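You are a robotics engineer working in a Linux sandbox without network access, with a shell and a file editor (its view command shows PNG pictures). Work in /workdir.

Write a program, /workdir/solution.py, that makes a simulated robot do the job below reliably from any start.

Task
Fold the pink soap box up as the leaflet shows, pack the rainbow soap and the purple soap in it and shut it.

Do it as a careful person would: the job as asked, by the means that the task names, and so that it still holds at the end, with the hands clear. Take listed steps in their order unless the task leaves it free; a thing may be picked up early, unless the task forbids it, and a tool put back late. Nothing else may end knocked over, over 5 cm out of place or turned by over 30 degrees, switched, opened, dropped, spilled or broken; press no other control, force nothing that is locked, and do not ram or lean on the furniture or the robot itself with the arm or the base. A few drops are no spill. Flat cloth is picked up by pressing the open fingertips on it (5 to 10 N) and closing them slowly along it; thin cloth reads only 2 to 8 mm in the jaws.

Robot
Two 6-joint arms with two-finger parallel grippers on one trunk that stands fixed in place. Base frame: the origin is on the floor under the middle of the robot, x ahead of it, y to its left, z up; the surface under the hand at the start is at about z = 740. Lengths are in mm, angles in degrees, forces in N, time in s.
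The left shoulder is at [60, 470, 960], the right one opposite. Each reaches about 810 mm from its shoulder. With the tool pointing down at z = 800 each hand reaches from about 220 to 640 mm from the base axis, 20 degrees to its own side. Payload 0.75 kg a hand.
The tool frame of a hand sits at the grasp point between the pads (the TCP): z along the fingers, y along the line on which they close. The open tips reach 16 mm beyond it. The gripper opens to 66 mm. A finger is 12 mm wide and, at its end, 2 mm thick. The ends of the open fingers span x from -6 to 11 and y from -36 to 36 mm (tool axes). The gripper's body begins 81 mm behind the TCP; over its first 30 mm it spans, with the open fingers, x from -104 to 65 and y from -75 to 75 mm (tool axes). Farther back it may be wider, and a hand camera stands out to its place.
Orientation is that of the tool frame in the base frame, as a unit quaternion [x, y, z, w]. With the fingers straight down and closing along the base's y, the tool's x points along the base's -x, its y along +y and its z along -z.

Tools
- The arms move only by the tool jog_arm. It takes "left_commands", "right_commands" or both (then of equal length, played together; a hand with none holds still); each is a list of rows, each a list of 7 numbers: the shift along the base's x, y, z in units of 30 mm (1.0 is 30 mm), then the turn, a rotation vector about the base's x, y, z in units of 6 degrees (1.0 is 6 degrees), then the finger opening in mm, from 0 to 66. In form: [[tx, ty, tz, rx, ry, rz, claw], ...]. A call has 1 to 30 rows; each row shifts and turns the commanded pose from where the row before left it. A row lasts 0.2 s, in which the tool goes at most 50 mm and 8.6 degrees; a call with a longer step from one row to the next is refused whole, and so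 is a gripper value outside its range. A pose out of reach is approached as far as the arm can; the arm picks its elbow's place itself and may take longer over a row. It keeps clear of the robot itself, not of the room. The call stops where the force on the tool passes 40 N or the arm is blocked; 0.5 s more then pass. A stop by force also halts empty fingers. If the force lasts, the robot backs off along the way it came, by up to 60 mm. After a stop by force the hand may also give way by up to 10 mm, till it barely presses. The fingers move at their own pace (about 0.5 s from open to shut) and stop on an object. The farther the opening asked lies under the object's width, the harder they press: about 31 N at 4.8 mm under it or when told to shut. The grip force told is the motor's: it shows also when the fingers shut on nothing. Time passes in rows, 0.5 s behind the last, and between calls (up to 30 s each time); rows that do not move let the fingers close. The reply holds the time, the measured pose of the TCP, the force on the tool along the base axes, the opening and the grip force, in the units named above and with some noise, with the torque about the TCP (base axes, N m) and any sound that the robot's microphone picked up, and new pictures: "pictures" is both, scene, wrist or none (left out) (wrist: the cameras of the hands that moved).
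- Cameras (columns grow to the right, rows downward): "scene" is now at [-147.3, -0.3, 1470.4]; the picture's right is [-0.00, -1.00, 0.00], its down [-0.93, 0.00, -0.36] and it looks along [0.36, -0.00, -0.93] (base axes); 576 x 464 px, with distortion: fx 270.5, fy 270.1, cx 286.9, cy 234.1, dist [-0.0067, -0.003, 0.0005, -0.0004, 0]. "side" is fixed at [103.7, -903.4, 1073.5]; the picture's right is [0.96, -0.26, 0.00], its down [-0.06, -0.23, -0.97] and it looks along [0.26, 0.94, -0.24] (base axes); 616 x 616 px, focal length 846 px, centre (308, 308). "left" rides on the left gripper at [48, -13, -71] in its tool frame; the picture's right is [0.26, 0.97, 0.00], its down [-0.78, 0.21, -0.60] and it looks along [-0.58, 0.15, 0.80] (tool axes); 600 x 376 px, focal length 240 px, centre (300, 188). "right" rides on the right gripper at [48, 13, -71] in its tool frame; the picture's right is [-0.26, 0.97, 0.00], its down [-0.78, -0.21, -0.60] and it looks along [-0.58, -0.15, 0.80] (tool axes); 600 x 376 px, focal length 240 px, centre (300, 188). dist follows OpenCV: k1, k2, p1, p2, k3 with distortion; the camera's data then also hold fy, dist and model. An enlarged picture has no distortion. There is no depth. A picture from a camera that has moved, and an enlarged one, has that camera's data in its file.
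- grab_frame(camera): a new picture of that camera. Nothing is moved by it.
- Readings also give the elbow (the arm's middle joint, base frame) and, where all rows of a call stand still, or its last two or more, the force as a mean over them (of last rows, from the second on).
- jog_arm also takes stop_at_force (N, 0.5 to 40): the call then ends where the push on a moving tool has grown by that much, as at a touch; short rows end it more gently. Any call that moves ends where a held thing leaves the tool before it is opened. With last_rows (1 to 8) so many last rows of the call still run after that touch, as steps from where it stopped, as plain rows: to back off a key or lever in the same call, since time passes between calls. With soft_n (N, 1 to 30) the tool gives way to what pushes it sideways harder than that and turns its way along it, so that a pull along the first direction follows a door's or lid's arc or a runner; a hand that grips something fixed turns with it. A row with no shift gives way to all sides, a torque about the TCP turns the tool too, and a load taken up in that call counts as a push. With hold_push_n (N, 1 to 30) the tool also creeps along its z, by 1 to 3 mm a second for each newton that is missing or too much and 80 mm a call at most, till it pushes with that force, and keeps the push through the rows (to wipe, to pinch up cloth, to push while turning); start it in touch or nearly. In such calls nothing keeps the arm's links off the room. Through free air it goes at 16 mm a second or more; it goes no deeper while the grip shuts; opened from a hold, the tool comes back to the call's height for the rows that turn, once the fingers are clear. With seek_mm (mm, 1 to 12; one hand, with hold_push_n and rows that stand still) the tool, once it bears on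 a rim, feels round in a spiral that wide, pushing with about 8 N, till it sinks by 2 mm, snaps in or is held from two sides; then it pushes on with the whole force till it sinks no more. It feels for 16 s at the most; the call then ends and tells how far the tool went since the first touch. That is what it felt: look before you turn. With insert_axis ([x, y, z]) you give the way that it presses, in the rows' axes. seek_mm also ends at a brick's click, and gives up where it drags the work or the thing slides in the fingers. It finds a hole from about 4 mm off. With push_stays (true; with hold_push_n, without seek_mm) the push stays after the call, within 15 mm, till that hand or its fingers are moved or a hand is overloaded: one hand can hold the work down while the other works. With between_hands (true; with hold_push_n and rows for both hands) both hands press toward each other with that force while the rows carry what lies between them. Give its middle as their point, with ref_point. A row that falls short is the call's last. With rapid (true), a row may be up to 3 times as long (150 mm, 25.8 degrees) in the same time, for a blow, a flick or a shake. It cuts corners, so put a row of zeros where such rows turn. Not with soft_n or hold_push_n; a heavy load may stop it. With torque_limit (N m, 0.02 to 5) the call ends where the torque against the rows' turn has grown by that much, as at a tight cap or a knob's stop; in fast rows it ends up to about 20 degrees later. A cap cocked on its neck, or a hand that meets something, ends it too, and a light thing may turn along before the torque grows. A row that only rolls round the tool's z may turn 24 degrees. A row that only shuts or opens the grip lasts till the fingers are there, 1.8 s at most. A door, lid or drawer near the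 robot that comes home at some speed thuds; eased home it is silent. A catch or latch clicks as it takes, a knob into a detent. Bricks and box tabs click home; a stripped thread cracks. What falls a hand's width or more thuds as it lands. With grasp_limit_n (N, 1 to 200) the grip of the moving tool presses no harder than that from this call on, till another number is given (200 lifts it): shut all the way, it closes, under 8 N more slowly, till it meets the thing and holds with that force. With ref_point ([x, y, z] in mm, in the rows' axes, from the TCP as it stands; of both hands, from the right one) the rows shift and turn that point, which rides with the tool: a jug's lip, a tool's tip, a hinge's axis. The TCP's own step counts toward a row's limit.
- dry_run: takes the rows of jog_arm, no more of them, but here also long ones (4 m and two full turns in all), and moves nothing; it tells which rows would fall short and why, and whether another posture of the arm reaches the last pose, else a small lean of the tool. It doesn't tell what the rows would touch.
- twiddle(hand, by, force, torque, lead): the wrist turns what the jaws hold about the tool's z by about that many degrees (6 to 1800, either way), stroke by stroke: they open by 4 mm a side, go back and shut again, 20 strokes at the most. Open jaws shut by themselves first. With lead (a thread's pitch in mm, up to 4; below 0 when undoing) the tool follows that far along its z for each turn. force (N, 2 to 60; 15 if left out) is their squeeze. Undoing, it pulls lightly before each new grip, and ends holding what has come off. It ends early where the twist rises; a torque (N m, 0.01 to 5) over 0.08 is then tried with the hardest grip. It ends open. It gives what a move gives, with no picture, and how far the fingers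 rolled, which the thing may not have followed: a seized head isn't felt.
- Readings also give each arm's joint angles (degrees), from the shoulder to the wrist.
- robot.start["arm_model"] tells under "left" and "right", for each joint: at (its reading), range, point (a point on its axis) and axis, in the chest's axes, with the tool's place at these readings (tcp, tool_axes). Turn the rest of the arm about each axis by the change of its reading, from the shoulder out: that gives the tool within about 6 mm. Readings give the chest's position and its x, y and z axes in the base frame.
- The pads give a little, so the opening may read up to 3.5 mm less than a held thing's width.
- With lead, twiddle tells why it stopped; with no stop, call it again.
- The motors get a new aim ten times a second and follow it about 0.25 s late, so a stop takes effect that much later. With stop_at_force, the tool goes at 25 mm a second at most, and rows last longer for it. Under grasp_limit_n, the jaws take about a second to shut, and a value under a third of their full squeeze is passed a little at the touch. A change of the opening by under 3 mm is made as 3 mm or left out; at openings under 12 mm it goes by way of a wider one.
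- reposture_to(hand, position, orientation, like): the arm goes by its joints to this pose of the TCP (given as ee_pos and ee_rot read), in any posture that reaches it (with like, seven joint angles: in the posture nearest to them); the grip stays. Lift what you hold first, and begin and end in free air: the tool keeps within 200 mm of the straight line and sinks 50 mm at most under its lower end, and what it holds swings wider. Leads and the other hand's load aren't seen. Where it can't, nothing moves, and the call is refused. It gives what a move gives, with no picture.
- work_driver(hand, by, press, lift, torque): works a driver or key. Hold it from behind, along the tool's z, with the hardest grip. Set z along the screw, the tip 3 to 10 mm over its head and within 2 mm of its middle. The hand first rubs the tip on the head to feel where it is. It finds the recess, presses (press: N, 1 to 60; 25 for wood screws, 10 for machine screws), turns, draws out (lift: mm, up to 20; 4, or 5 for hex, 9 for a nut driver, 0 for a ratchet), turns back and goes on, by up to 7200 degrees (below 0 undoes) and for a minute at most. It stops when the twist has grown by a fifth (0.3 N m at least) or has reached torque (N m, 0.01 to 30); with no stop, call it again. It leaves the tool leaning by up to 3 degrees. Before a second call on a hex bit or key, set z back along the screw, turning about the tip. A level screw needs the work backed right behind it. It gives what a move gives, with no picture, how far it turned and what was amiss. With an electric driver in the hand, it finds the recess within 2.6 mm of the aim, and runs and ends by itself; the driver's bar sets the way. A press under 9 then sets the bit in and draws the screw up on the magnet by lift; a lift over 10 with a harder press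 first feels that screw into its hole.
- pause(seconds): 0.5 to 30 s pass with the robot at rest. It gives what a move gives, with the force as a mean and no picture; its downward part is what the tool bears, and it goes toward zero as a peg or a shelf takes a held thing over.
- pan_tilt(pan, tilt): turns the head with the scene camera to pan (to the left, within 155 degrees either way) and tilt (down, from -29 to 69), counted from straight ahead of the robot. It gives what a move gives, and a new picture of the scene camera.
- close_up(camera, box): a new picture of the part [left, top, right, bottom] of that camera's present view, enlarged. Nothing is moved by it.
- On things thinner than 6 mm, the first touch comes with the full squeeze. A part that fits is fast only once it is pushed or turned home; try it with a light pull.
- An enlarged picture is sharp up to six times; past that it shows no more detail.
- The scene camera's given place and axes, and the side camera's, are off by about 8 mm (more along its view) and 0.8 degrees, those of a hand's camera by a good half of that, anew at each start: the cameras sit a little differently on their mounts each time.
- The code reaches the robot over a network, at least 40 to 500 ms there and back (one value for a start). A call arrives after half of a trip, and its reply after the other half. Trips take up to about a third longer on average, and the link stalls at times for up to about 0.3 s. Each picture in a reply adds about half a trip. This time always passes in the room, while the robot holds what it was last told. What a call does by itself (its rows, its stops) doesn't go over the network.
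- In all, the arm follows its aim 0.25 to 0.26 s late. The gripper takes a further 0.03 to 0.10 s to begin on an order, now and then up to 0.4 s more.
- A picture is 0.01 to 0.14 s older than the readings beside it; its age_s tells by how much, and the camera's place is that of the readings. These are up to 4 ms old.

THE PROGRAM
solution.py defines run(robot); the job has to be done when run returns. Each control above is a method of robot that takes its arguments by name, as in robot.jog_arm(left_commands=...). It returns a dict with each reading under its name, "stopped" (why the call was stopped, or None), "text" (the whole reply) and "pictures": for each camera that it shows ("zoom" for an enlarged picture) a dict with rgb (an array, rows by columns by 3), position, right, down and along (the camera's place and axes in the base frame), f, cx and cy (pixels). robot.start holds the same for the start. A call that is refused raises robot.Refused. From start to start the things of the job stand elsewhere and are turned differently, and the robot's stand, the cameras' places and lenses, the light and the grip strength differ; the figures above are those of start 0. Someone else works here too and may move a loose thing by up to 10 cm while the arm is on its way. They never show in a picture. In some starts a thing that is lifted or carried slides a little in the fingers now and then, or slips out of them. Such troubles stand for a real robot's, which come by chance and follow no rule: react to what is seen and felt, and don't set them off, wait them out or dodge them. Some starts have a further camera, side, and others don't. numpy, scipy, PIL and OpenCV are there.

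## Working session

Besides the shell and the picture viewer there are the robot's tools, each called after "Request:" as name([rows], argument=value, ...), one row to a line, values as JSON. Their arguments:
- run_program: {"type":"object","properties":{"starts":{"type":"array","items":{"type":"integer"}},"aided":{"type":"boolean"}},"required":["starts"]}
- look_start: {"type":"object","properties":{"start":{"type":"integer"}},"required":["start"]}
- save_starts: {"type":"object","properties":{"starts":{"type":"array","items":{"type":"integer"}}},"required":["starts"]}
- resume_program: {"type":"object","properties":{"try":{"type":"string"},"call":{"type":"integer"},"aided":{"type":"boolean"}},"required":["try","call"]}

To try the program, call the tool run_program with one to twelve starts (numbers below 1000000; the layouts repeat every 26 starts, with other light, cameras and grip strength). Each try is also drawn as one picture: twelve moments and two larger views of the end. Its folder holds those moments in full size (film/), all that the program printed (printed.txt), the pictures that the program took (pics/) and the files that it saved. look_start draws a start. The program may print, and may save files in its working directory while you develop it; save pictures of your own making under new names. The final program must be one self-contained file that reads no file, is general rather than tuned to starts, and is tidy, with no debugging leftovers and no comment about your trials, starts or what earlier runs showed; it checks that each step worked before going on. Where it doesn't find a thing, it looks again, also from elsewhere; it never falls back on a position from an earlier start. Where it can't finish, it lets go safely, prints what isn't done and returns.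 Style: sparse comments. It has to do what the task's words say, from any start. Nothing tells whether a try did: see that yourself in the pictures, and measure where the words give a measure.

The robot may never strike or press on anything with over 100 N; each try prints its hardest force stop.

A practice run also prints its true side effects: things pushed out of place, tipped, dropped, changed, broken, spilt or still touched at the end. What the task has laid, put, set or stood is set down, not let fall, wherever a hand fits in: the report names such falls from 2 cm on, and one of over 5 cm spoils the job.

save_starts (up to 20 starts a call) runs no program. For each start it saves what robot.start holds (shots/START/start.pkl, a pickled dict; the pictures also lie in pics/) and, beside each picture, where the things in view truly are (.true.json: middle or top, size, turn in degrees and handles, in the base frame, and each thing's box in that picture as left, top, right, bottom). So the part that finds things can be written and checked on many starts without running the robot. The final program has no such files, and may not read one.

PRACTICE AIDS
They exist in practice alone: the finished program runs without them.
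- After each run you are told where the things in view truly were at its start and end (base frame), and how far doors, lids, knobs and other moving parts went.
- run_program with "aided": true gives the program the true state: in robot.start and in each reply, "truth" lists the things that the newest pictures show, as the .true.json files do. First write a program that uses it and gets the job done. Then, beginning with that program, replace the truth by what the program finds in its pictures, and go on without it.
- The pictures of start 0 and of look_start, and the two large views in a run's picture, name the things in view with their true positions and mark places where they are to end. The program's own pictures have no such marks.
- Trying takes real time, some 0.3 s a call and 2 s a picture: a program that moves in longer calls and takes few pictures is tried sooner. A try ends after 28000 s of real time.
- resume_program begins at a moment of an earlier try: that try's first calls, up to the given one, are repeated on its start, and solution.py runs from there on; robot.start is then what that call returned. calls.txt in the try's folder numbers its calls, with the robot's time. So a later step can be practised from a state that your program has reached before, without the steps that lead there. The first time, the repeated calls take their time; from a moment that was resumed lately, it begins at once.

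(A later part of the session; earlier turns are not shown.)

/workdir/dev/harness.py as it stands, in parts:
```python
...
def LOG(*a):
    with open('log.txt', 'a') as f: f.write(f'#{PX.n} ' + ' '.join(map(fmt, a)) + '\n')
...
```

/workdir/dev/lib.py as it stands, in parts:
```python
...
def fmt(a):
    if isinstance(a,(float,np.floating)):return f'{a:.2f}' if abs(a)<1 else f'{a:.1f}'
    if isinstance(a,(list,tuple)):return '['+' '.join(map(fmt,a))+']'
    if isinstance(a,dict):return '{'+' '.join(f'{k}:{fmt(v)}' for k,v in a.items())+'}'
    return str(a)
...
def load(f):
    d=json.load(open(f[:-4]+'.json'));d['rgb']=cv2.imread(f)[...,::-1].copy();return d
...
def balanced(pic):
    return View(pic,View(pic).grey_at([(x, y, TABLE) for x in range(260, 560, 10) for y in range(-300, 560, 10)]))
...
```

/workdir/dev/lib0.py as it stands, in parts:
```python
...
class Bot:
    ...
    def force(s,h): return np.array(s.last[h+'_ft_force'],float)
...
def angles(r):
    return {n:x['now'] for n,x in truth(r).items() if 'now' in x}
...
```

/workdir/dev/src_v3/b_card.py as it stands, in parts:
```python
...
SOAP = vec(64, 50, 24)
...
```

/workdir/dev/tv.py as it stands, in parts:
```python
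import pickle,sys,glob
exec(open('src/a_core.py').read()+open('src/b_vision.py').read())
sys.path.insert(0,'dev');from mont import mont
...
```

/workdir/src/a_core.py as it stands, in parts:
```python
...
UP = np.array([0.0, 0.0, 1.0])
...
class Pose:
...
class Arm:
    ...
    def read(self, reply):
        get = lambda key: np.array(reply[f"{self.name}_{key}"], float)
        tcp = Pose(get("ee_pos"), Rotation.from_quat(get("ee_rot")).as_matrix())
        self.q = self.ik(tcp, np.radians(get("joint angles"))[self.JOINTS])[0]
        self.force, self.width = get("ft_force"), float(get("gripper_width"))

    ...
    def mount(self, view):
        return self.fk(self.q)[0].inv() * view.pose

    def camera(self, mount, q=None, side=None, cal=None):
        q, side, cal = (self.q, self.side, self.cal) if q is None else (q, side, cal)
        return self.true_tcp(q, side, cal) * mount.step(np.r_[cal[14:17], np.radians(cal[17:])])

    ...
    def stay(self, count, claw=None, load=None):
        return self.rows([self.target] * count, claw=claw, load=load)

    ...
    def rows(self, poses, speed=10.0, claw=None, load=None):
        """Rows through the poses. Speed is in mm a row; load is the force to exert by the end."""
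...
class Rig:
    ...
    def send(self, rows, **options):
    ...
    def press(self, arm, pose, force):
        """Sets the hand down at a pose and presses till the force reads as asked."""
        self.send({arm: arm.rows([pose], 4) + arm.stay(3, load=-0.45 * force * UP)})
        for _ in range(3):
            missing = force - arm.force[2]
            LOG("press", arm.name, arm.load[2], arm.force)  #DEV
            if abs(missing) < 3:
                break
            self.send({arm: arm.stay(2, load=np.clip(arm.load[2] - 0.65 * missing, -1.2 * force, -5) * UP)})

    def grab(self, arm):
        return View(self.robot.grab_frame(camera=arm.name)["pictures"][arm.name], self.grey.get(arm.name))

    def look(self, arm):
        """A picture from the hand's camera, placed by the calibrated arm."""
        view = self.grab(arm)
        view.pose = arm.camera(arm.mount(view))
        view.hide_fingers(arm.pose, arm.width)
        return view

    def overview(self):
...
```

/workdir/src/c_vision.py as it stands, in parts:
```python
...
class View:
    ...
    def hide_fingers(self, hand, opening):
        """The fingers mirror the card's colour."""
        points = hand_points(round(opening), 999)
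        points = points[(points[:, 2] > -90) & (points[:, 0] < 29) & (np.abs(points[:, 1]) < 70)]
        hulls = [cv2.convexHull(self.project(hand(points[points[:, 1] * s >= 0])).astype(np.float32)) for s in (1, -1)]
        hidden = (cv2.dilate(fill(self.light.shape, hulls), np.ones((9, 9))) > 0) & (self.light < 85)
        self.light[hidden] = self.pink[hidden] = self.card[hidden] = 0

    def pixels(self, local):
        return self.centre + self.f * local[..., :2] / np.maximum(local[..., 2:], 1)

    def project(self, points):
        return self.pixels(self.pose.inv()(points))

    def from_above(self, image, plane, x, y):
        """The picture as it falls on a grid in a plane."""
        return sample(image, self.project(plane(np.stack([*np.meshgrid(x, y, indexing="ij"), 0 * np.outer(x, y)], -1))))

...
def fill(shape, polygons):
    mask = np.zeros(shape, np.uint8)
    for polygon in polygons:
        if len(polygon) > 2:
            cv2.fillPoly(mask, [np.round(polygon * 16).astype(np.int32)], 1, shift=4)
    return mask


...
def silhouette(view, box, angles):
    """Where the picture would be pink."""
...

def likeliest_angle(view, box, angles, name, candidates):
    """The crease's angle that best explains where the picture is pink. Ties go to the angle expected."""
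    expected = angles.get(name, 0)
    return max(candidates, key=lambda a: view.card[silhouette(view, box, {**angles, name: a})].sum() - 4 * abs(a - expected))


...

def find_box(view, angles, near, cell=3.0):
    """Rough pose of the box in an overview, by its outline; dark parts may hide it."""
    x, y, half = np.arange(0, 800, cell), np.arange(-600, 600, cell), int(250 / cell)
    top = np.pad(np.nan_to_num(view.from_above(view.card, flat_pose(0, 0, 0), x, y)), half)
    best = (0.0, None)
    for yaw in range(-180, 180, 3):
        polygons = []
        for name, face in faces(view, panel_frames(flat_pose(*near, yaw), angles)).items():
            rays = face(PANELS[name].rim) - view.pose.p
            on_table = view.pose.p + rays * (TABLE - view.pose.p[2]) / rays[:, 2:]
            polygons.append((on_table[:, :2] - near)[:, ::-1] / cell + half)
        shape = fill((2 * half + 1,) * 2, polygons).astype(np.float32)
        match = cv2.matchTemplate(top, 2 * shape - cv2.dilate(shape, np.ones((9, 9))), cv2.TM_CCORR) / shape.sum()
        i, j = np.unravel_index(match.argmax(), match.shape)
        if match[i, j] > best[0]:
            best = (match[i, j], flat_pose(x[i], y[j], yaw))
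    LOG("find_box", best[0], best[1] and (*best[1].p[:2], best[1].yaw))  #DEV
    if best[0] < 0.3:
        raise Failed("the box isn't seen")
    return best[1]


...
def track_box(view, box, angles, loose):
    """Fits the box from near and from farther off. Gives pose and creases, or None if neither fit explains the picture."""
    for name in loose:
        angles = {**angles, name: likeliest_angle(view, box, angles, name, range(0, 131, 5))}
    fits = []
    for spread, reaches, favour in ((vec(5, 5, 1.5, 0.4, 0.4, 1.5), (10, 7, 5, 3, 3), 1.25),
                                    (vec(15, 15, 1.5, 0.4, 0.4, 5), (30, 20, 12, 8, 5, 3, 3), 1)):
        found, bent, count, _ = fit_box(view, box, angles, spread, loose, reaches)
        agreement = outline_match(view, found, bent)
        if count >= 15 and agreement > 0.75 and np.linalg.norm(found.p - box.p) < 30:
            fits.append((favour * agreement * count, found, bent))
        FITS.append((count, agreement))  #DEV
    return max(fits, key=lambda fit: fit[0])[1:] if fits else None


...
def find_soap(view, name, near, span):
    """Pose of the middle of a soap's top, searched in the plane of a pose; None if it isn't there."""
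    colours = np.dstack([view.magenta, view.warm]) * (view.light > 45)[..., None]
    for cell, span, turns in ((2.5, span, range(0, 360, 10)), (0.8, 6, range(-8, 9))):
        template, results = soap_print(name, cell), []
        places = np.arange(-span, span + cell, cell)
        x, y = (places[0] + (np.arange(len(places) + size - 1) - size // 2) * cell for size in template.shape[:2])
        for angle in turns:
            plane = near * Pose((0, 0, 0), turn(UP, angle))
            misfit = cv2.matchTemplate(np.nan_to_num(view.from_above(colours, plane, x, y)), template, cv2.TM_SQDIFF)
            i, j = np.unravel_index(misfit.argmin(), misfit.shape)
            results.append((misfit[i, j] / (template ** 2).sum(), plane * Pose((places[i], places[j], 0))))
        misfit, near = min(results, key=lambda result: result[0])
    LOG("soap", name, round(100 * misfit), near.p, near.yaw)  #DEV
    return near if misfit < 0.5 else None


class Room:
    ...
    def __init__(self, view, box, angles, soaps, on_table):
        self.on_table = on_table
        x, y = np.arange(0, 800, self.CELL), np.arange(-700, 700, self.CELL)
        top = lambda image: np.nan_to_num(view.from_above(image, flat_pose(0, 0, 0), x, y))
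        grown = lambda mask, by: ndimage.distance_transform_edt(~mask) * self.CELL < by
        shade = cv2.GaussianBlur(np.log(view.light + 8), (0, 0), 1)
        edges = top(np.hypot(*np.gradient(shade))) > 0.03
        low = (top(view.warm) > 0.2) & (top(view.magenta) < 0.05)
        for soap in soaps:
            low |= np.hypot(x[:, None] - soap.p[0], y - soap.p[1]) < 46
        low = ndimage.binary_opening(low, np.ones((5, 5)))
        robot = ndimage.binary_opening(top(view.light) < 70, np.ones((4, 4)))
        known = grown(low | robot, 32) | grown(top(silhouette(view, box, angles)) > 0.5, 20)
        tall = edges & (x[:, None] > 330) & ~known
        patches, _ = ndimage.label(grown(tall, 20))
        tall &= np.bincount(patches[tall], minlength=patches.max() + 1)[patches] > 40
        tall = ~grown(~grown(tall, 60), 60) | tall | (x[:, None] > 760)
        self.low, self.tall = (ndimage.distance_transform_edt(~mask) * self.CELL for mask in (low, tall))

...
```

```bash
cd /workdir && grep -v "shot\|find_box\|^#[0-9]* soap [rp]\|calib\| plan " runs/077_start0/log.txt | sed -n '/== ready/,/^#112/p' | cut -c1-210; echo; grep -v "shot\|find_box\|^#[0-9]* soap [rp]\|calib\| plan " runs/077_start16/log.txt | awk -F'[# ]' '$2>70 && $2<100' | cut -c1-210; sed -n '70,73p;89,92p' runs/077_start0/calls.txt | cut -c1-250; sed -n '/== lid_flap/,$p' runs/077_start18/log.txt | head -24 | cut -c1-200
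```

```text
#38 == ready t 79.6 real 107
#38 slide [[[-92 140] [92 140]] 20] [[252 44.3 -102] [300 -20.0 -50.0]] 7
#41 locate left [[62 1.00] [61 1.00]] [ 0.6 -2.7  1.7] {} |  err [-6.1  0.6  0.4]
#44 dragged [[1.3 2.3 1.6] [ 4.8 -7.3  3.5]]
#49 survey err [-6.7  3.2  0.3] at [299.   6. -63.   0.]
#49 slide [[[-92 140] [92 140]] 20] [[292 9.2 -62.7] [300 -20.0 -50.0]] 3
#52 locate left [[66 0.99] [69 0.99]] [1.3 0.3 0.4] {} |  err [-5.4  3.5  0.7]
#55 dragged [[2.6 5.4 1.7] [-2.1 -0.   3.6]]
#60 survey err [-6.6  2.8 -0.6] at [303. -11. -55.   0.]
#60 do right side [296.4  -8.2 -55.6] 0.30 right [[90 [-38.0 24.0 -60.0 36.0 0.60]] [-1 [-28.0 0.0 -60.0 36.0 0.60]] [1 [-38.0 24.0 -60.0 36.0 0.60]]]
#62 locate right [[126 1.00] [128 1.00]] [3.  2.  0.2] {} |  err [-3.7  4.8  0.1]
#64 locate left [[103 0.98] [103 0.98]] [-3.4 -2.4  0.6] {} |  err [-7.1  2.4  0.1]
#66 press left -14.0 [-3.9  4.5 19.7]
#67 press left -21.3 [-1.1  3.  26.8]
#68 press left -24.0 [-2.8  0.8 31. ]
#69 locate right [[97 1.00] [95 1.00]] [ 0.3 -0.9  0.6] {} |  err [-3.3  3.9  0.1]
#72 STOP stopped in row 7 (left hand): the force on the tool passed its limit at 45 N (the readings True
#72 TROUBLE stopped in row 7 (left hand): the force on the tool passed its limit at 45 N (the readings are from after the stop); the commanded pose is now the measured one | 
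#79 survey err [-6.2  3.1  0.3] at [302.  -8. -56.   0.]
#79 do right side [295.8  -4.9 -55.7] 0.31 right [[90 [-38.0 24.0 -60.0 36.0 0.60]] [-1 [-28.0 0.0 -60.0 36.0 0.60]] [1 [-38.0 24.0 -60.0 36.0 0.60]]]
#81 locate right [[131 1.00] [131 1.00]] [2.5 2.1 1. ] {right side:-2.6} |  err [-3.7  5.3  1. ]
#83 locate left [[105 0.99] [105 0.99]] [-2.8 -2.6  0.9] {} |  err [-6.5  2.7  1.1]
#85 press left -14.0 [-4.4  4.4 19.3]
#86 press left -21.6 [-2.   2.2 26.1]
#87 press left -24.7 [ 0.2  2.5 32.8]
#88 locate right [[105 1.00] [104 1.00]] [ 1.1 -2.1  0.4] {} |  err [-3.6  4.1  1. ]
#91 STOP stopped in row 7 (left hand): the force on the tool passed its limit at 41 N (the readings True
#91 TROUBLE stopped in row 7 (left hand): the force on the tool passed its limit at 41 N (the readings are from after the stop); the commanded pose is now the measured one | 
#98 survey err [-7.1  2.5  0.1] at [303.  -5. -56.   0.]
#98 do right side [295.9  -2.5 -55.9] 0.32 right [[90 [-38.0 24.0 -60.0 36.0 0.60]] [-1 [-28.0 0.0 -60.0 36.0 0.60]] [1 [-38.0 24.0 -60.0 36.0 0.60]]]
#100 locate right [[127 1.00] [128 1.00]] [1.9 2.5 0.3] {right side:-1.9} |  err [-5.2  4.9  0.9]
#102 locate left [[107 0.99] [108 0.99]] [-2.2 -2.3  0.9] {} |  err [-7.4  2.6  0.7]
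#104 press left -14.0 [-1.1  1.7 19.8]
#105 press left -21.2 [-3.4  5.7 30.9]
#106 locate right [[114 1.00] [111 1.00]] [ 1.8 -2.7  0.3] {} |  err [-3.4  4.2  0.8] at [303.  -7. -56.   0.]
#109 pressed [-1.2  1.8] | 
#116 pried [-7.6 21.1] 20.8 |  {RS:38.1}
#122 over [1.  0.3] |  {RS:139 RBE:-9.9 RFE:-9.9}
#125 locate right [[97 1.00] [97 1.00]] [-1.9 -0.3  1.3] {right side:80.6} |  {RS:81.5 RBE:-0.80 RFE:-0.80} err [-5.3  3.9  0.6]
#128 press left -14.0 [-1.1  2.  19.3]
#129 press left -21.6 [-0.7  3.5 29.2]
#131 locate right [[136 1.00] [136 1.00]] [0.1 0.1 1.6] {} |  err [-5.1  5.   0.6]
#132 ear 2.0
#134 turned 2.0 |  {RFE:143 RS:83.0} at [302.  -9. -57.   0.]
#140 press left -14.0 [-2.5  3.7 19.8]
#141 press left -21.2 [-2.8  4.7 28. ]
#142 press left -23.2 [-4.8  2.6 30.4]
#144 locate right [[94 1.00] [91 1.00]] [ 0.2 -0.3  1.4] {} |  {RS:81.6 RFE:84.4} err [-3.9  6.7  0.9]
#145 ear 2.0
#147 turned 2.2 |  {RBE:141 RS:79.8}
#152 == right_side t 368 real 512
#152 slide [right right side 1 0] [[298 -3.3 -57.1] [260 100 -60.0]] 7
#155 locate right [[127 0.99] [128 1.00]] [ 0.2 -1.7  0.8] {} |  {RS:81.0 RBE:83.7} err [-3.7  5.   0.2]
#156 carry 2.0
#159 locate right [[132 0.99] [130 0.99]] [-0.4  2.   1.5] {} |  {RS:80.1} err [-9.4  5.   0.2] at [269.  97. -60.   0.]
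#159 slide [left right side -1 0] [[260 102 -59.8] [380 20.0 90.0]] 17
#162 locate left [[65 1.00] [65 1.00]] [ 2.6 -4.1  1.3] {} |  err [-6.8  0.9  0. ]
#163 carry 2.0
#167 locate left [[85 1.00] [86 1.00]] [-1.7  3.9  0.5] {} |  err [-6.7  1.9  0.5] at [385.  22.  89.   0.]
#167 do left side [378.3  23.9  89.5] 0.47 right [[90 [38.0 0.0 180 22.0 0.40]] [1 [28.0 0.0 180 22.0 0.40]] [1 [28.0 0.0 180 22.0 0.40]]]
#170 locate right [[90 1.00] [89 1.00]] [3.8 5.1 0.5] {} |  err [-2.9  7.   0.5]
#172 locate left [[44 0.64] [45 0.63]] [0. 0. 0.] {} |  err [-2.9  7.   0.5]
#174 press left -14.0 [-4.2  2.9 16.7]
#175 press left -23.2 [ 1.8 -2.9 23.2]
#176 press left -28.3 [ 3.1 -4.6 29.9]
#177 locate right [[86 0.98] [85 0.99]] [ 2.3 -3.6  1. ] {} |  err [-2.6  5.4  1.2] at [387.  20.  88.   0.]
#180 pressed [-2.6  1.9] | 
#188 pried [-8.1 21. ] 20.8 |  {LS:60.3}
#194 over [0.2 1.3] |  {LS:136 LFE:-4.2 LBE:-4.2}
#197 locate right [[83 1.00] [81 1.00]] [-0.6  2.3  2.2] {left side:78.5} |  {LS:80.0 LFE:-1.0 LBE:-1.0} err [-3.2  6.8  0.7]
#200 press left -14.0 [ 2.6 -2.2 14.7]
#201 press left -24.5 [ 5.5 -4.8 22.8]
#202 press left -29.9 [ 4.8 -5.8 27.1]
#205 locate right [[75 0.99] [76 0.99]] [-0.3  1.8  2.2] {} |  err [-3.6  8.5  0.7]
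#206 ear 2.0
#208 turned 2.0 |  {LFE:145 LS:81.9} at [387.  22.  89.   0.]
#213 locate right [[100 0.96] [87 0.98]] [-0.8 -2.3  0.7] {} |  {LS:80.2 LFE:85.9} err [-4.4  5.2 -0.1]
#214 ear 2.3
#216 turned 2.0 |  {LBE:145 LS:82.6}
#221 == left_side t 543 real 738
#221 slide [left right side 1 0] [[383 27.2 89.9] [380 80.0 170]] 10
#224 locate left [[170 1.00] [175 1.00]] [-1.3 -4.9  2.5] {} |  {LBE:85.5 LS:80.3} err [-5.6  0.3  0.2]
#225 carry 2.0
#228 locate left [[182 1.00] [172 1.00]] [-1.5  0.6  0.6] {} |  err [-6.5  5.6  0.6] at [385.  75. 169.   0.]
#228 do front wall [378.5  80.6 169.6] 0.10 left [[-90 [0.0 40.0 -60.0 36.0 0.60]] [-90 [0.0 68.0 -60.0 36.0 0.60]]]
#230 locate left [[53 1.00] [53 1.00]] [ 0.4 -3.6  0.9] {} |  err [-6.1  2.   0.4]
#232 locate right [[124 1.00] [123 1.00]] [1.2 3.6 3.6] {} |  err [-4.9  5.6  0.5]
#234 press right -14.0 [-2.9 -2.4 19.3]
#235 press right -21.6 [ 0.8  0.  26.3]
#236 press right -24.6 [-0.6 -1.1 31.5]
#237 locate left [[49 1.00] [51 1.00]] [-0.2  2.2  0.6] {} |  err [-6.2  3.2  0.2]
#240 pressed [-2.1  2.5] | 
#248 pried [-17.7  36.9] 35.1 |  {IW:13.9 WT:37.1 FW:9.7}
#253 raised {IW:6.0 WT:28.4 FW:13.7}
#258 [-6 66 20] [-4.7 66.9] |  {BW:1.3 FW:79.3 RFE:86.7}
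#260 [-18 62 20] [-18.4  62.8] |  {WT:30.8 FW:91.3 LFE:94.5 RFE:94.5}
#263 [-24 55 18] [-27.1  57.4] |  {IW:10.1 WT:45.9 FW:92.9 LFE:106 RFE:105}
#266 [-24 49 16] [-23.3  49. ] |  {IW:18.6 WT:68.8 FW:81.3 LFE:88.7 RFE:88.8}
#269 [-17 45 14] [-19.5  46.6] |  {WT:71.1 FW:79.8 LFE:87.1 RFE:87.1 LS:81.2 RS:81.2}
#272 [-10 41 14] [-14.8  44.3] |  {IW:28.5 WT:72.1 LS:82.2 RS:82.2}
#276 locate left [[129 1.00] [134 1.00]] [ 1.9 -1.7  1.9] {front wall:51.3 wall top:49.0 left side:82.2 right side:80.0} |  {IW:13.0 WT:42.6 FW:50.9 LS:80.3 LFE:84.9 RFE:84.4} err [-5.3  1.5  0. ]
#276 == curled t 634 real 845
#279 press right -14.0 [-3.4 -3.3 18.6]
#280 press right -22.0 [ 1.7 -0.9 29.6]
#282 [[57 37] [29 57]] 0.18 1.0 -1.5 [1.4 0] |  {BW:0.0} at [385.  77. 169.   0.]
#284 [[42 36] [14 57]] 0.06 0.31 0.80 [1.1 0] |  {FW:57.5}
#286 [[28 34] [0 57]] 0.11 0.50 -0.44 [1.2 0] |  {WT:49.1 FW:68.7}
#288 [[17 32] [-11 56]] -0.54 -0.06 -1.1 [2.0 0] |  {WT:52.0 FW:79.2 LFE:86.8 RFE:87.0}
#290 [[7 30] [-20 53]] 1.5 -0.07 0.33 [2.4 0] |  {WT:53.6 IW:14.2 FW:86.8 LFE:92.1 RFE:90.9 RS:81.2}
#293 [[4 26] [-24 46]] -1.1 1.2 1.7 [3.9 1] |  {WT:64.0 IW:18.1 FW:88.9 LFE:98.5 RFE:96.7}
#297 [[3 23] [-24 38]] 1.9 -0.11 1.1 [6.8 2] |  {WT:76.7 IW:36.8 FW:83.8 LFE:90.2 RFE:88.4 LS:86.0 RS:85.3}
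#300 [[3 20] [-23 30]] -0.15 -0.05 0.44 [5.5 1] |  {WT:91.2 IW:32.1 FW:85.9 LFE:89.1 LS:88.6 RS:88.6}
#302 STOP stopped in row 2 (left hand): the held thing left the tool; the commanded pose is now the  True
#303 [[2 17] [-21 23]] 0.12 0.60 -0.67 [6.3 0] |  {WT:97.9 FW:87.6 IW:43.2 LS:90.0 RS:90.0}
#307 [[2 12] [-20 16]] -1.1 -1.3 0.44 [3.1 2] |  {IW:55.7 RFE:89.4}
#309 STOP stopped in row 2 (left hand): the held thing left the tool; the commanded pose is now the  True
#310 [[2 9] [-19 11]] -0.16 0.40 -1.2 [4.0 0] |  {IW:66.2 WT:92.3}
#312 rock -9 0 4.6 24.4 0 |  {IW:59.2 WT:94.5}
#314 rock -7 0 4.9 11.4 0 |  {IW:105 FW:89.4 WT:70.4 LS:87.1 RS:87.1}
#316 rock -5 15 3.9 12.9 0 |  {IW:107 WT:71.7}
#318 rock -4 0 4.8 9.1 0 |  {FW:90.7 IW:101 WT:78.9 LFE:90.6 RFE:90.6 LS:88.0 RS:88.0}
#320 TEXT [heard: click, click stops so far: 2, the hardest at 45 N]
#320 rock -5 15 3.9 12.7 2 |  {FW:89.1 IW:99.3 LFE:89.4 RFE:89.4}
#323 locate left [[39 1.00] [38 1.00]] [-1.2  1.7 -0.1] {} |  {WT:80.2} err [-5.5  2.2  0.4]
#325 == front_wall t 691 real 932
#325 slide [left right side 1 0] [[379 79.2 169] [460 0.0 100]] 9
#328 locate left [[159 0.72] [157 0.89]] [-1.2 -1.   0.6] {} |  err [-6.7  3.2  0.1] at [385.  75. 169.   0.]
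#329 carry 2.0
#332 locate left [[169 1.00] [165 0.88]] [-4.2 -0.8  1.6] {} |  err [-8.2  0.2  0.5] at [464.  -1.  99.   0.]
#332 do left lid wing [455.8  -0.8  99.5] 0.07 right [[90 [40.0 135 150 36.0 0.60]]]
#336 locate right [[131 1.00] [131 1.00]] [ 3.5  6.8 -0.4] {} |  err [-4.7  7.   0.9]
#338 locate left [[60 0.97] [60 0.97]] [-3.9 -3.1  0.9] {} |  err [-8.6  3.9  0.7]
#340 press left -14.0 [-1.  -1.1 17.7]
#341 press left -22.6 [ 2.  -1.9 26.4]
#342 press left -25.6 [-1.9  0.4 32.1]
#343 locate right [[98 1.00] [94 1.00]] [-0.1 -1.4  0. ] {} |  err [-4.7  5.6  0.8]
#346 pressed [-2.3  1.2] | 
#355 pried [-15.4  25.3] 19.9 |  {LLW:71.9}
#361 over [ 4.7 -2. ] |  {LLW:172}
#364 locate right [[80 0.97] [76 0.97]] [-0.2  0.6  1.1] {left lid wing:102} |  {LLW:100} err [-4.9  5.2  0.3]
#366 == left_lid_wing t 781 real 1037
#366 slide [right left side 1 -25] [[459 5.2 99.3] [440 0.0 80.0]] 4
#369 locate right [[125 1.00] [129 0.99]] [1.2 2.  0.7] {} |  err [-1.7  7.2  0.8] at [462.   0.  99.   0.]
#370 carry 2.0
#373 locate right [[102 1.00] [101 1.00]] [-4.1  1.3  0.9] {} |  err [-2.1  6.3  0.9] at [438.  -5.  79.   0.]
#373 do right lid wing [435.9   1.3  79.9] 0.28 left [[-90 [-40.0 108 30.0 29.0 0.50]]]
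#376 locate left [[122 1.00] [122 1.00]] [-4.3 -2.7 -0.3] {} |  err [-6.4  3.7  0.6]
#378 locate right [[66 1.00] [66 1.00]] [ 2.   1.5 -0. ] {} |  err [-4.4  5.1  0.6]
#380 press right -14.0 [ 1.3  2.1 18.1]
#381 press right -22.3 [ 2.1  4.8 27.3]
#382 press right -24.7 [ 1.1  3.6 28.4]
#383 locate left [[103 1.00] [108 1.00]] [2.4 2.6 0. ] {} |  err [-6.   5.3  0.5] at [440.  -4.  79.   0.]
#386 pressed [-4.   2.3] | 
#395 pried [-15.4  24.8] 19.9 |  {RLW:68.1}
#401 over [ 2.1 -1. ] |  {RLW:172 IW:98.3}
#404 locate left [[73 1.00] [71 1.00]] [-2.  -1.4  0.2] {right lid wing:101} |  {RLW:100} err [-8.   3.9  0.6]
#406 == right_lid_wing t 864 real 1152
#406 slide [right left side -1 0] [[432 -0.06 79.6] [420 -20.0 0.00]] 10
#409 locate right [[168 1.00] [174 1.00]] [1.4 3.  2. ] {} |  err [-4.6  7.9  1.1] at [438.  -5.  79.   0.]
#410 carry 2.0
#413 locate right [[160 1.00] [157 1.00]] [ 0.9 -2.3  1. ] {} |  err [-4.1  4.7  0.5] at [425. -27.   0.   0.]
#413 do lid flap [420.9 -22.3   0.5] 0.08 left [[-90 [0.0 25.0 90.0 29.0 0.50]]]
#416 locate left [[51 1.00] [52 1.00]] [ 0.8 -2.6 -0.4] {} |  err [-3.3  2.1  0.3]
#418 locate right [[110 1.00] [107 1.00]] [0.8 5.9 2.4] {} |  err [-2.5  8.   0.6]
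#420 press right -14.0 [ 5.8  5.7 13.2]
#421 press right -25.5 [ 7.2  7.1 24.3]
#422 press right -29.9 [ 8.6  8.8 30.3]
#423 locate left [[54 1.00] [53 1.00]] [-0.   1.3 -0.4] {} |  err [-3.3  3.4  0.3]
#426 pressed [-3.   2.9] | 
#434 pried [-46.1  95.5] 95.8 |  {LF:2.9 BW:18.0 LID:31.3}
#438 lever [ 14.   3. -42.  28.] -4.2 1.2 -0.53 |  {LF:1.2 LID:9.3 BW:3.3} at [424. -29.   0.   0.]
#440 lever [ 14.   7. -42.  18.] -8.7 2.9 1.7 |  {LF:3.4 LID:17.9 BW:1.4}
#442 lever [ 15.  12. -40.   8.] -10.1 3.6 0.65 |  {LF:57.9 LID:8.9 BW:0.20}
#444 lever [ 13.  14. -38.   3.] -10.8 1.1 0.63 |  {LF:81.2 LID:-0.10}
#446 lever [  6.  18. -38.   3.] -11.0 1.6 0.21 |  {LF:100}
#448 lever [  4.  20. -38.   3.] -10.3 1.9 1.4 |  {LF:102}
#452 locate left [[43 1.00] [44 1.00]] [-0.9 -3.8  0. ] {lid flap:58.0} |  {LF:59.7 BW:5.5 LID:8.5} err [-3.2  1.6  0.5]
#454 == lid_flap t 954 real 1279
#454 slide [right left side -1 0] [[421 -27.4 0.49] [380 40.0 0.0]] 5
#457 locate right [[236 1.00] [232 1.00]] [-2.2  3.4  1.4] {} |  err [-4.4  6.   0.6]
#458 carry 2.0
#461 locate right [[155 0.99] [155 1.00]] [1.4 1.3 0.9] {} |  err [-5.6  4.3  1.3] at [387.  37.  -1.   0.]
#461 do soaps and lid [381.4  41.3   0.3] 0.14 right [[[27 180 90] None] [90 None] [0 None]]
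#464 locate right [[92 1.00] [93 1.00]] [1.3 4.  3. ] {} |  err [-4.3  8.3  1.4]
#468 soap grip 49.1
#471 in hand [ 1.3  2.1 -0. ] | err [-6.   6.2 -1.4] 0.95
#477 locate right [[113 1.00] [114 1.00]] [1.6 0.4 3. ] {} |  err [-3.7  7.8  0.5]
#481 soap grip 49.1
#484 in hand [ 1.3  0.4 -0. ] | err [-5.   3.7 -3.6] 2.8
#488 == packed t 1032 real 1354
#491 locate right [[91 1.00] [92 0.99]] [-2.4 -0.3  2.2] {} |  err [-5.1  8.5  1.2]
#494 locate left [[73 1.00] [22 0.73]] [-0.4 -5.5  0.1] {} |  err [-5.5  2.   0.7]
#498 lid [88 28 34 40] [-1.3 -2.7  1.8] |  {LID:26.5 BW:90.7}
#503 lid [84 73 40 45] [-2.   0.4  0.8] |  {LID:65.0 LBE:90.2 RBE:90.2}
#506 tuck [ -0.5 -58.5  41.1] |  {LF:71.8 LID:69.7}
#508 tuck [  0.8 -54.5  39.6] |  {LF:80.1 FW:90.8 RFE:91.1 LFE:91.1} at [389.  38.   0.   0.]
#510 tuck [  3.6 -49.6  39.7] |  {LF:81.2 LID:71.9} at [389.  42.   1.   0.]
#512 tuck [  7.6 -49.1  39.7] |  {LBE:99.6 RBE:99.4}
#514 STOP stopped in row 9 (left hand): the force on the tool passed its limit at 40 N (the readings True
#515 TROUBLE stopped in row 9 (left hand): the force on the tool passed its limit at 40 N (the readings are from after the stop); the commanded pose is now the measured one |  at [391.  45.   2.   0.]
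#522 survey {LF:59.9 LID:40.5 BW:48.8 LBE:85.5 RBE:84.4} err [77.6 17.5 83.8] at [393.  66.   0.   0.]
#522 slide [left right side -1 -25] [[471 83.5 83.8] [380 40.0 0.00]] 10
#524 locate left [[0 0.0] [0 0.0]] [0. 0. 0.] {} |  {LID:41.7 BW:51.8 FW:89.2} err [77.6 17.5 83.8]
#526 locate left [[0 0.09] [39 0.28]] [0. 0. 0.] {} |  {LID:40.6} err [77.6 17.5 83.8]
#527 TROUBLE the box isn't where it was expected | 
#533 survey err [83.4 12.8 81.5]
#533 slide [left right side -1 -25] [[476 78.8 81.5] [380 40.0 0.0]] 10
#535 locate left [[0 0.0] [0 0.0]] [0. 0. 0.] {} |  {BW:52.9} err [83.4 12.8 81.5]
#537 locate left [[39 0.32] [40 0.32]] [0. 0. 0.] {} |  err [83.4 12.8 81.5]
#538 TROUBLE the box isn't where it was expected | 
#544 survey err [83.6 12.1 81.6]
#544 slide [left right side -1 -25] [[477 78.1 81.6] [380 40.0 0.0]] 10
#546 locate left [[0 0.0] [0 0.0]] [0. 0. 0.] {} |  {BW:53.9} err [83.6 12.1 81.6]
#548 locate left [[38 0.32] [39 0.31]] [0. 0. 0.] {} |  {BW:52.2} err [83.6 12.1 81.6]
#549 TROUBLE the box isn't where it was expected | 
#554 final
#554 Traceback (most recent call last):
  File "solution.py", line 1877, in run
    experiment(job)
    ~~~~~~~~~~^^^^^
  File "solution.py", line 1888, in experiment
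    job.work()
    ~~~~~~~~^^
  File "solution.py", line 1767, in work
    self.done.append(self.persist(lambda: self.advance(stages)).name)
                     ~~~~~~~~~~~~^^^^^^^^^^^^^^^^^^^^^^^^^^^^^^
  File "solution.py", line 1739, in persist
    raise Failed(str(trouble)) from None
<run_path>.Failed: the box isn't where it was expected

#554 end t 1155 real 1501

#72 pressed [-4.3  3.2] |  {RS:4.4} at [361. 170.  24.   0.]
#78 pried [-10.3  21.4] 20.8 |  {RS:38.2}
#84 over [-2.6  2.1] |  {RS:135 RFE:-1.5 RBE:-1.5} at [360. 168.  24.   0.]
#87 locate left [[85 1.00] [87 1.00]] [-1.2 -2.  -0.1] {right side:78.0} |  {RS:79.2} err [-7.3  0.3  0.3]
#90 press right -14.0 [ 1.1  6.1 14.1]
#91 press right -24.9 [ 6.8 19.8 23.9]
#92 press right -29.6 [ 9.  23.5 27.7]
#93 STOP stopped in row 2 (right hand): the force on the tool passed its limit at 40 N (the reading True
#93 TROUBLE stopped in row 2 (right hand): the force on the tool passed its limit at 40 N (the readings are from after the stop); the commanded pose is now the measured one |  at [358. 164.  24.   0.]
#98 LAG right [ -3.1  -1.5 -10. ]
70 177.1 s jog_arm
71 178.2 s jog_arm
72 180.7 s jog_arm
73 180.8 s grab_frame
89 218.5 s jog_arm
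90 219.7 s jog_arm
91 221.7 s jog_arm
92 221.8 s grab_frame
#453 == lid_flap t 937 real 1247
#453 plan soaps and lid here inf there [340.  80.   0.] 0.22 0.15 best 0.22
#453 slide [left right side 1 25] [[323 100 -39.8] [340 80.0 -0.00]] 6
#456 locate left [[132 1.00] [145 1.00]] [ 1.1  0.2 -0. ] {} |  {BW:0.10} err [ 2.6 -0.5 -0.9] at [321. 101. -39.   0.]
#457 carry 1.8
#460 locate left [[121 1.00] [126 1.00]] [-0.3  1.4 -1.7] {} |  err [ 1.7 -0.6 -0.7] at [338.  82.   1.   0.]
#460 plan soaps and lid here 0.22 there [340.  80.   0.] 0.22 0.12 best 0.22
#460 do soaps and lid [339.7  81.4   0.3] 0.22 right [[[27 180 90] None] [90 None] [0 None]]
#463 locate right [[89 1.00] [89 1.00]] [ 2.8 -0.9 -0.7] {} |  err [ 4.5 -1.5 -0.9]
#466 soap purple soap 40 [374.1 -85.1 767. ] 11.0 | err [ 3.1 -3.1 -3. ] -1.0
#468 soap grip 49.1
#472 soap purple soap 24 [376.7  80.5 814.8] 90.2
#472 in hand [-0.4 -2.9 -0. ] | err [ 3.7 -2.5 -1.2] -0.78
#476 soap purple soap 53 [372.7 104.7 766.9] 97.1
#476 TROUBLE the purple soap doesn't lie right in the box |  {WT:94.2 IW:84.7 RS:89.5 RBE:69.3 LS:89.5} at [341. 123.   1.   0.]
#482 find_box 1.0 [345 123 3.0]
#482 soap rainbow soap 12 [ 397.6 -176.3  767. ] 18.0
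#482 soap purple soap 12 [357.5 155.3 767. ] 101
#482 survey {LID:10.3} err [4.4 1.4 0.4]
#482 plan soaps and lid here inf there [ 260. -100. -180.] inf inf best 0.22
#482 TROUBLE there is no place within reach for the soaps and lid | 
#487 find_box 1.0 [345 123 3.0]
#487 soap rainbow soap 12 [ 397.6 -176.3  767. ] 18.0
#487 soap purple soap 11 [357.5 155.3 767. ] 101
```

```bash
cd /workdir && rm -rf dev/src_v4 && cp -r src dev/src_v4 && python3 - <<'EOF'
import re
def sub(path, old, new, count=1):
    s=open(path).read()
    assert old in s, (path, old[:60])
    open(path,'w').write(s.replace(old,new,count))
A,C,F='src/a_core.py','src/c_vision.py','src/f_job.py'
sub(A,'''        """Sets the hand down at a pose and presses till the force reads as asked."""
        self.send({arm: arm.rows([pose], 4) + arm.stay(3, load=-0.45 * force * UP)})
        for _ in range(3):
            missing = force - arm.force[2]
            LOG("press", arm.name, arm.load[2], arm.force)  #DEV
            if abs(missing) < 3:
                break
            self.send({arm: arm.stay(2, load=np.clip(arm.load[2] - 0.65 * missing, -1.2 * force, -5) * UP)})
''','''        self.send({arm: arm.rows([pose], 4) + arm.stay(3, load=-0.45 * force * UP)})
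        self.bear_down(arm, force)

    def bear_down(self, arm, force):
        """Presses more or less till the force reads as asked."""
        for _ in range(3):
            missing = force - np.linalg.norm(arm.force)
            LOG("press", arm.name, arm.load, arm.force)  #DEV
            if abs(missing) < 3:
                break
            self.send({arm: arm.stay(2, load=(*arm.load[:2], np.clip(arm.load[2] - 0.65 * missing, -1.2 * force, -5)))})
''')
sub(A,'''    def look(self, arm):
        """A picture from the hand's camera, placed by the calibrated arm."""
        view = self.grab(arm)
        view.pose = arm.camera(arm.mount(view))
        view.hide_fingers(arm.pose, arm.width)
        return view
''','''    def look(self, arm):
        """A picture from the hand's camera, placed by the calibrated arm."""
        view = self.grab(arm)
        view.pose = arm.camera(arm.mount(view))
        view.hide_fingers(arm.pose, arm.width)
        return view
''')
sub(C,'''        hidden = (cv2.dilate(fill(self.light.shape, hulls), np.ones((9, 9))) > 0) & (self.light < 85)
        self.light[hidden] = self.pink[hidden] = self.card[hidden] = 0
''','''        hidden = (cv2.dilate(fill(self.light.shape, hulls), np.ones((9, 9))) > 0) & (self.light < 85)
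        self.light[hidden] = self.pink[hidden] = self.card[hidden] = 0

    def hide_soap(self, top):
        corners = top(np.array(list(product((-0.55, 0.55), (-0.55, 0.55), (0, -1.1)))) * SOAP)
        hidden = fill(self.light.shape, [cv2.convexHull(self.project(corners).astype(np.float32))]) > 0
        self.light[hidden] = self.pink[hidden] = self.card[hidden] = 0
''')
sub(C,'''    expected = angles.get(name, 0)
    return max(candidates, key=lambda a: view.card[silhouette(view, box, {**angles, name: a})].sum() - 4 * abs(a - expected))
''','''    expected = angles.get(name, 0)
    return max(candidates, key=lambda a: explained(view, box, {**angles, name: a}) - 4 * abs(a - expected))
''')
sub(C,'''def likeliest_angle(''','''def explained(view, box, angles):
    return view.card[silhouette(view, box, angles)].sum()


def likeliest_angle(''')
sub(C,'''def find_box(view, angles, near, cell=3.0):
    """Rough pose of the box in an overview, by its outline; dark parts may hide it."""''','''def find_box(view, angles, last, turns, cell=3.0):
    """Rough pose of the box in an overview, by its outline; dark parts may hide it."""''')
sub(C,'''    best = (0.0, None)
    for yaw in range(-180, 180, 3):''','''    best, near = (0.0, None), last.p[:2]
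    for yaw in last.yaw + np.arange(-turns, turns, 3):''')
sub(C,'''        angles = {**angles, name: likeliest_angle(view, box, angles, name, range(0, 131, 5))}''',
'''        angles = {**angles, name: likeliest_angle(view, box, angles, name, np.arange(0, angles[name] + 30, 5))}''')
sub(C,'''            misfit = cv2.matchTemplate(np.nan_to_num(view.from_above(colours, plane, x, y)), template, cv2.TM_SQDIFF)
            i, j = np.unravel_index(misfit.argmin(), misfit.shape)
            results.append((misfit[i, j] / (template ** 2).sum(), plane * Pose((places[i], places[j], 0))))
''','''            seen = np.nan_to_num(view.from_above(colours, plane, x, y))
            shared, own = (cv2.matchTemplate(a, b, cv2.TM_CCORR) / (template ** 2).sum()
                           for a, b in ((seen, template), (seen ** 2, np.ones_like(template))))
            gain = np.clip(shared, 0.45, 1.2)  # glare pales the print
            misfit = (own - 2 * gain * shared) / gain ** 2 + 1
            i, j = np.unravel_index(misfit.argmin(), misfit.shape)
            results.append((misfit[i, j], plane * Pose((places[i], places[j], 0))))
''')
sub(C,'''        for soap in soaps:
            low |= np.hypot(x[:, None] - soap.p[0], y - soap.p[1]) < 46
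        low = ndimage.binary_opening(low, np.ones((5, 5)))
        robot = ndimage.binary_opening(top(view.light) < 70, np.ones((4, 4)))
        known = grown(low | robot, 32) | grown(top(silhouette(view, box, angles)) > 0.5, 20)
        tall = edges & (x[:, None] > 330) & ~known
''','''        card = grown(top(silhouette(view, box, angles)) > 0.5, 20)
        for soap in soaps:
            spot = np.hypot(x[:, None] - soap.p[0], y - soap.p[1]) < 46
            low, card = (low & ~spot, card | spot) if card[spot].mean() > 0.3 else (low | spot, card)
        low = ndimage.binary_opening(low, np.ones((5, 5)))
        robot = ndimage.binary_opening(top(view.light) < 70, np.ones((4, 4)))
        tall = edges & (x[:, None] > 330) & ~grown(low | robot, 32) & ~card
''')
EOF
grep -n "^def find_soap" -A22 src/c_vision.py | head -5; ls runs/077_start10/pics | tail -12; sed -n '/== lid_flap/,$p' runs/077_start10/log.txt | grep -v "find_box\| plan " | head -14 | cut -c1-200;  sed -n '/== lid_flap/,$p' runs/077_start3/log.txt | grep -v "find_box\| plan " | head -16 | cut -c1-200
```

```text
241:def find_soap(view, name, near, span):
242-    """Pose of the middle of a soap's top, searched in the plane of a pose; None if it isn't there."""
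243-    colours = np.dstack([view.magenta, view.warm]) * (view.light > 45)[..., None]
244-    for cell, span, turns in ((2.5, span, range(0, 360, 10)), (0.8, 6, range(-8, 9))):
245-        template, results = soap_print(name, cell), []
482_zoom.json
482_zoom.png
483_left.json
483_left.png
486_scene.json
486_scene.png
487_zoom.json
487_zoom.png
488_left.json
488_left.png
491_left.json
491_left.png
#393 == lid_flap t 826 real 1088
#393 slide [left left side 1 0] [[377 39.6 -10.2] [380 40.0 0.0]] 3
#396 locate left [[121 0.86] [121 0.88]] [ 3.3 -0.4  0.1] {} |  err [-1.5  0.3 -0.3]
#397 carry 2.1
#400 locate left [[135 0.85] [135 0.85]] [ 0.9 -1.3 -0.5] {} |  {BW:5.5} err [-1.1  0.7 -0.1] at [382.  38.   0.   0.]
#400 do soaps and lid [380.9  38.7  -0.1] 0.13 right [[[27 180 90] None] [90 None] [0 None]]
#403 locate right [[85 1.00] [89 1.00]] [-0.5 -0.8 -0.6] {} |  err [-1.6 -0.   0.1]
#405 soap purple soap 35 [ 332.8 -236.4  767. ] 152 | err [-1.2 -0.4 -3. ] -1.0
#407 soap grip 49.4
#410 soap purple soap 21 [416.1  42.4 816.2] 90.5
#410 in hand [1.2 1.3 0. ] | err [-2.9 -0.6 -2.8] -0.55
#414 soap purple soap 38 [413.8  40.9 766.9] 91.1 | err [-0.2 -0.1 -0.1] 0.14
#416 locate right [[86 1.00] [88 0.99]] [ 2.   1.5 -0.8] {} |  err [-0.6 -0.6  0.3] at [383.  40.   0.   0.]
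#418 soap rainbow soap 15 [ 292.5 -324.4  767. ] -21.0 | err [-1.5 -0.4 -3. ] -1.0
#418 == lid_flap t 981 real 1284
#418 slide [left left side 1 0] [[379 58.6 -9.7] [380 40.0 0.0]] 3
#422 locate left [[87 0.85] [90 0.85]] [-2.3  0.6 -0.8] {} |  {BW:0.40} err [2.9 1.3 0.6]
#423 carry 1.9
#426 locate left [[132 0.84] [126 0.84]] [-2.  -0.4 -1.6] {} |  err [3.  1.6 0.2] at [375.  38.   0.   0.]
#426 do soaps and lid [378.   39.6   0.2] 0.14 right [[[27 180 90] None] [90 None] [0 None]]
#429 locate right [[91 1.00] [88 1.00]] [-2.3  0.3  0. ] {} |  err [0.8 1.9 0.2]
#431 soap purple soap 19 [ 394.2 -202.9  767. ] 4.0 | err [ 3.2  1.1 -3. ] 0.0
#433 soap grip 49.1
#436 soap purple soap 21 [409.6  41.  811.4] -90.7
#436 in hand [-0.5 -2.1  0. ] | err [ 1.6  0.  -7.6] -0.66
#440 soap purple soap 27 [405.9  42.3 766.9] -89.8 | err [ 1.9  2.3 -0.1] 0.21
#442 locate right [[85 1.00] [87 1.00]] [ 2.4  1.9 -0.5] {} |  err [2.2 1.8 0.5] at [376.  40.   0.   0.]
#444 soap rainbow soap 7 [ 387.2 -107.3  767. ] -168 | err [ 7.2  0.7 -3. ] 1.0
#446 soap grip 49.1
#449 soap rainbow soap 47 [345.1  55.5 812.5] -75.7
```

```bash
cd /workdir && sed -n '/== lid_flap/,$p' runs/077_start10/log.txt | grep -v "find_box\| plan " | sed -n '15,22p' | cut -c1-200; cat > dev/t11.py <<'EOF'
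exec(open('/workdir/dev/lib.py').read())
for s in (0,3,6,10,13,16,18,25):
    fs=sorted(glob.glob(f'/workdir/runs/077_start{s}/pics/*_zoom.png'))
    for f in (fs[0],fs[-1]):
        v=balanced(load(f));print(s,f[-12:],end=' ')
        out=[]
        LOG=lambda *a:out.append(fmt(list(a[1:])))
        for n in ('rainbow soap','purple soap'):
            p=find_soap(v,n,Pose((400,-50,767)),450)
        for n in ('rainbow soap','purple soap'):
            p=find_soap(v,n,Pose((450,330,767)),150)
        print(*out)
EOF
python3 dev/t11.py
```

```text
#420 soap grip 49.4
#423 soap rainbow soap 43 [348.5  42.7 813.5] -90.4
#423 in hand [ 1.2  1.3 -0. ] | err [-2.5 -1.3 -3.5] -1.4
#427 soap rainbow soap 56 [345.   42.1 766.9] -87.7
#427 TROUBLE the rainbow soap doesn't lie right in the box | 
#433 soap rainbow soap 29 [344.6  42.1 767. ] -89.0
#433 soap purple soap 21 [407.1  42.1 767. ] 91.0
#433 survey err [-0.4  1.5 -0. ]
0 005_zoom.png [rainbow soap 13 [ 347.  -265.4  767. ] -171.0] [purple soap 8 [ 357.8 -358.8  767. ] 4.0] [rainbow soap 93 [556.5 199.5 767. ] -168.0] [purple soap 76 [357.5 130.3 767. ] 28.0]
0 593_zoom.png [rainbow soap 10 [347.9  64.6 767. ] 90.0] [purple soap 3 [415.4  61.3 767. ] 90.0] [rainbow soap 91 [609.4 292.5 767. ] -175.0] [purple soap 73 [410.8 166.3 767. ] 92.0]
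3 005_zoom.png [rainbow soap 12 [ 386.1 -127.4  767. ] -170.0] [purple soap 7 [ 397.  -223.8  767. ] 4.0] [rainbow soap 92 [638.2 259.8 767. ] -159.0] [purple soap 72 [509.5 215.5 767. ] 11.0]
3 518_zoom.png [rainbow soap 10 [335.4   7.9 767. ] -91.0] [purple soap 3 [403.7  18.7 767. ] 91.0] [rainbow soap 94 [626.5 267.9 767. ] 113.0] [purple soap 76 [337. 228. 767.] 92.0]
6 004_zoom.png [rainbow soap 21 [476.2 -37.6 767. ] 83.0] [purple soap 8 [378.8 -18.8 767. ] 76.0] [rainbow soap 95 [597.1 280.  767. ] 58.0] [purple soap 69 [430.4 235.8 767. ] 7.0]
6 569_zoom.png [rainbow soap 12 [276.3 137.4 767. ] 88.0] [purple soap 4 [340.4 146.3 767. ] 88.0] [rainbow soap 96 [589.7 283.5 767. ] 44.0] [purple soap 26 [350.5 147.1 767. ] 102.0]
10 004_zoom.png [rainbow soap 13 [ 299.3 -337.5  767. ] -21.0] [purple soap 11 [ 339.  -248.2  767. ] 152.0] [rainbow soap 91 [635.3 275.6 767. ] 112.0] [purple soap 74 [461.8 179.8 767. ] 27.0]
10 487_zoom.png [rainbow soap 16 [351.2  30.4 767. ] -90.0] [purple soap 9 [416.3  30.4 767. ] 91.0] [rainbow soap 92 [634.  264.3 767. ] 102.0] [purple soap 77 [319.8 231.5 767. ] 111.0]
13 005_zoom.png [rainbow soap 12 [ 375.1 -192.1  767. ] 36.0] [purple soap 7 [ 322.2 -106.   767. ] 29.0] [rainbow soap 93 [552.8 192.1 767. ] 103.0] [purple soap 73 [533.7 207.  767. ] 2.0]
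13 568_zoom.png [rainbow soap 9 [329.6  82.9 767. ] -92.0] [purple soap 5 [396.2  84.6 767. ] 89.0] [rainbow soap 94 [551.6 210.9 767. ] 65.0] [purple soap 71 [386.3 197.9 767. ] 90.0]
16 004_zoom.png [rainbow soap 12 [363.4 -72.6 767. ] -123.0] [purple soap 9 [ 438.1 -127.1  767. ] 52.0] [rainbow soap 94 [333.3 500.5 767. ] -2.0] [purple soap 68 [424.2 171.1 767. ] 7.0]
16 354_zoom.png [rainbow soap 12 [363.4 -72.6 767. ] -123.0] [purple soap 9 [ 438.1 -127.1  767. ] 51.0] [rainbow soap 95 [636.5 320.9 767. ] 140.0] [purple soap 71 [269.2 254.4 767. ] 142.0]
18 004_zoom.png [rainbow soap 11 [ 379.9 -171.3  767. ] 19.0] [purple soap 9 [355.3 -77.  767. ] 11.0] [rainbow soap 97 [560.2 503.1 767. ] -164.0] [purple soap 71 [455.3 172.5 767. ] 10.0]
18 540_zoom.png [rainbow soap 11 [ 379.9 -171.3  767. ] 19.0] [purple soap 3 [342.1 161.  767. ] 101.0] [rainbow soap 97 [541.6 522.8 767. ] -62.0] [purple soap 3 [342.3 160.8 767. ] 101.0]
25 005_zoom.png [rainbow soap 20 [ 505.7 -374.   767. ] 3.0] [purple soap 9 [ 505.3 -273.7  767. ] -3.0] [rainbow soap 91 [655.5 283.3 767. ] 38.0] [purple soap 75 [496.1 209.8 767. ] 170.0]
25 560_zoom.png [rainbow soap 21 [ 505.4 -373.9  767. ] 4.0] [purple soap 9 [ 505.3 -273.7  767. ] -3.0] [rainbow soap 91 [655. 282. 767.] 38.0] [purple soap 80 [527.2 158.6 767. ] 67.0]
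```

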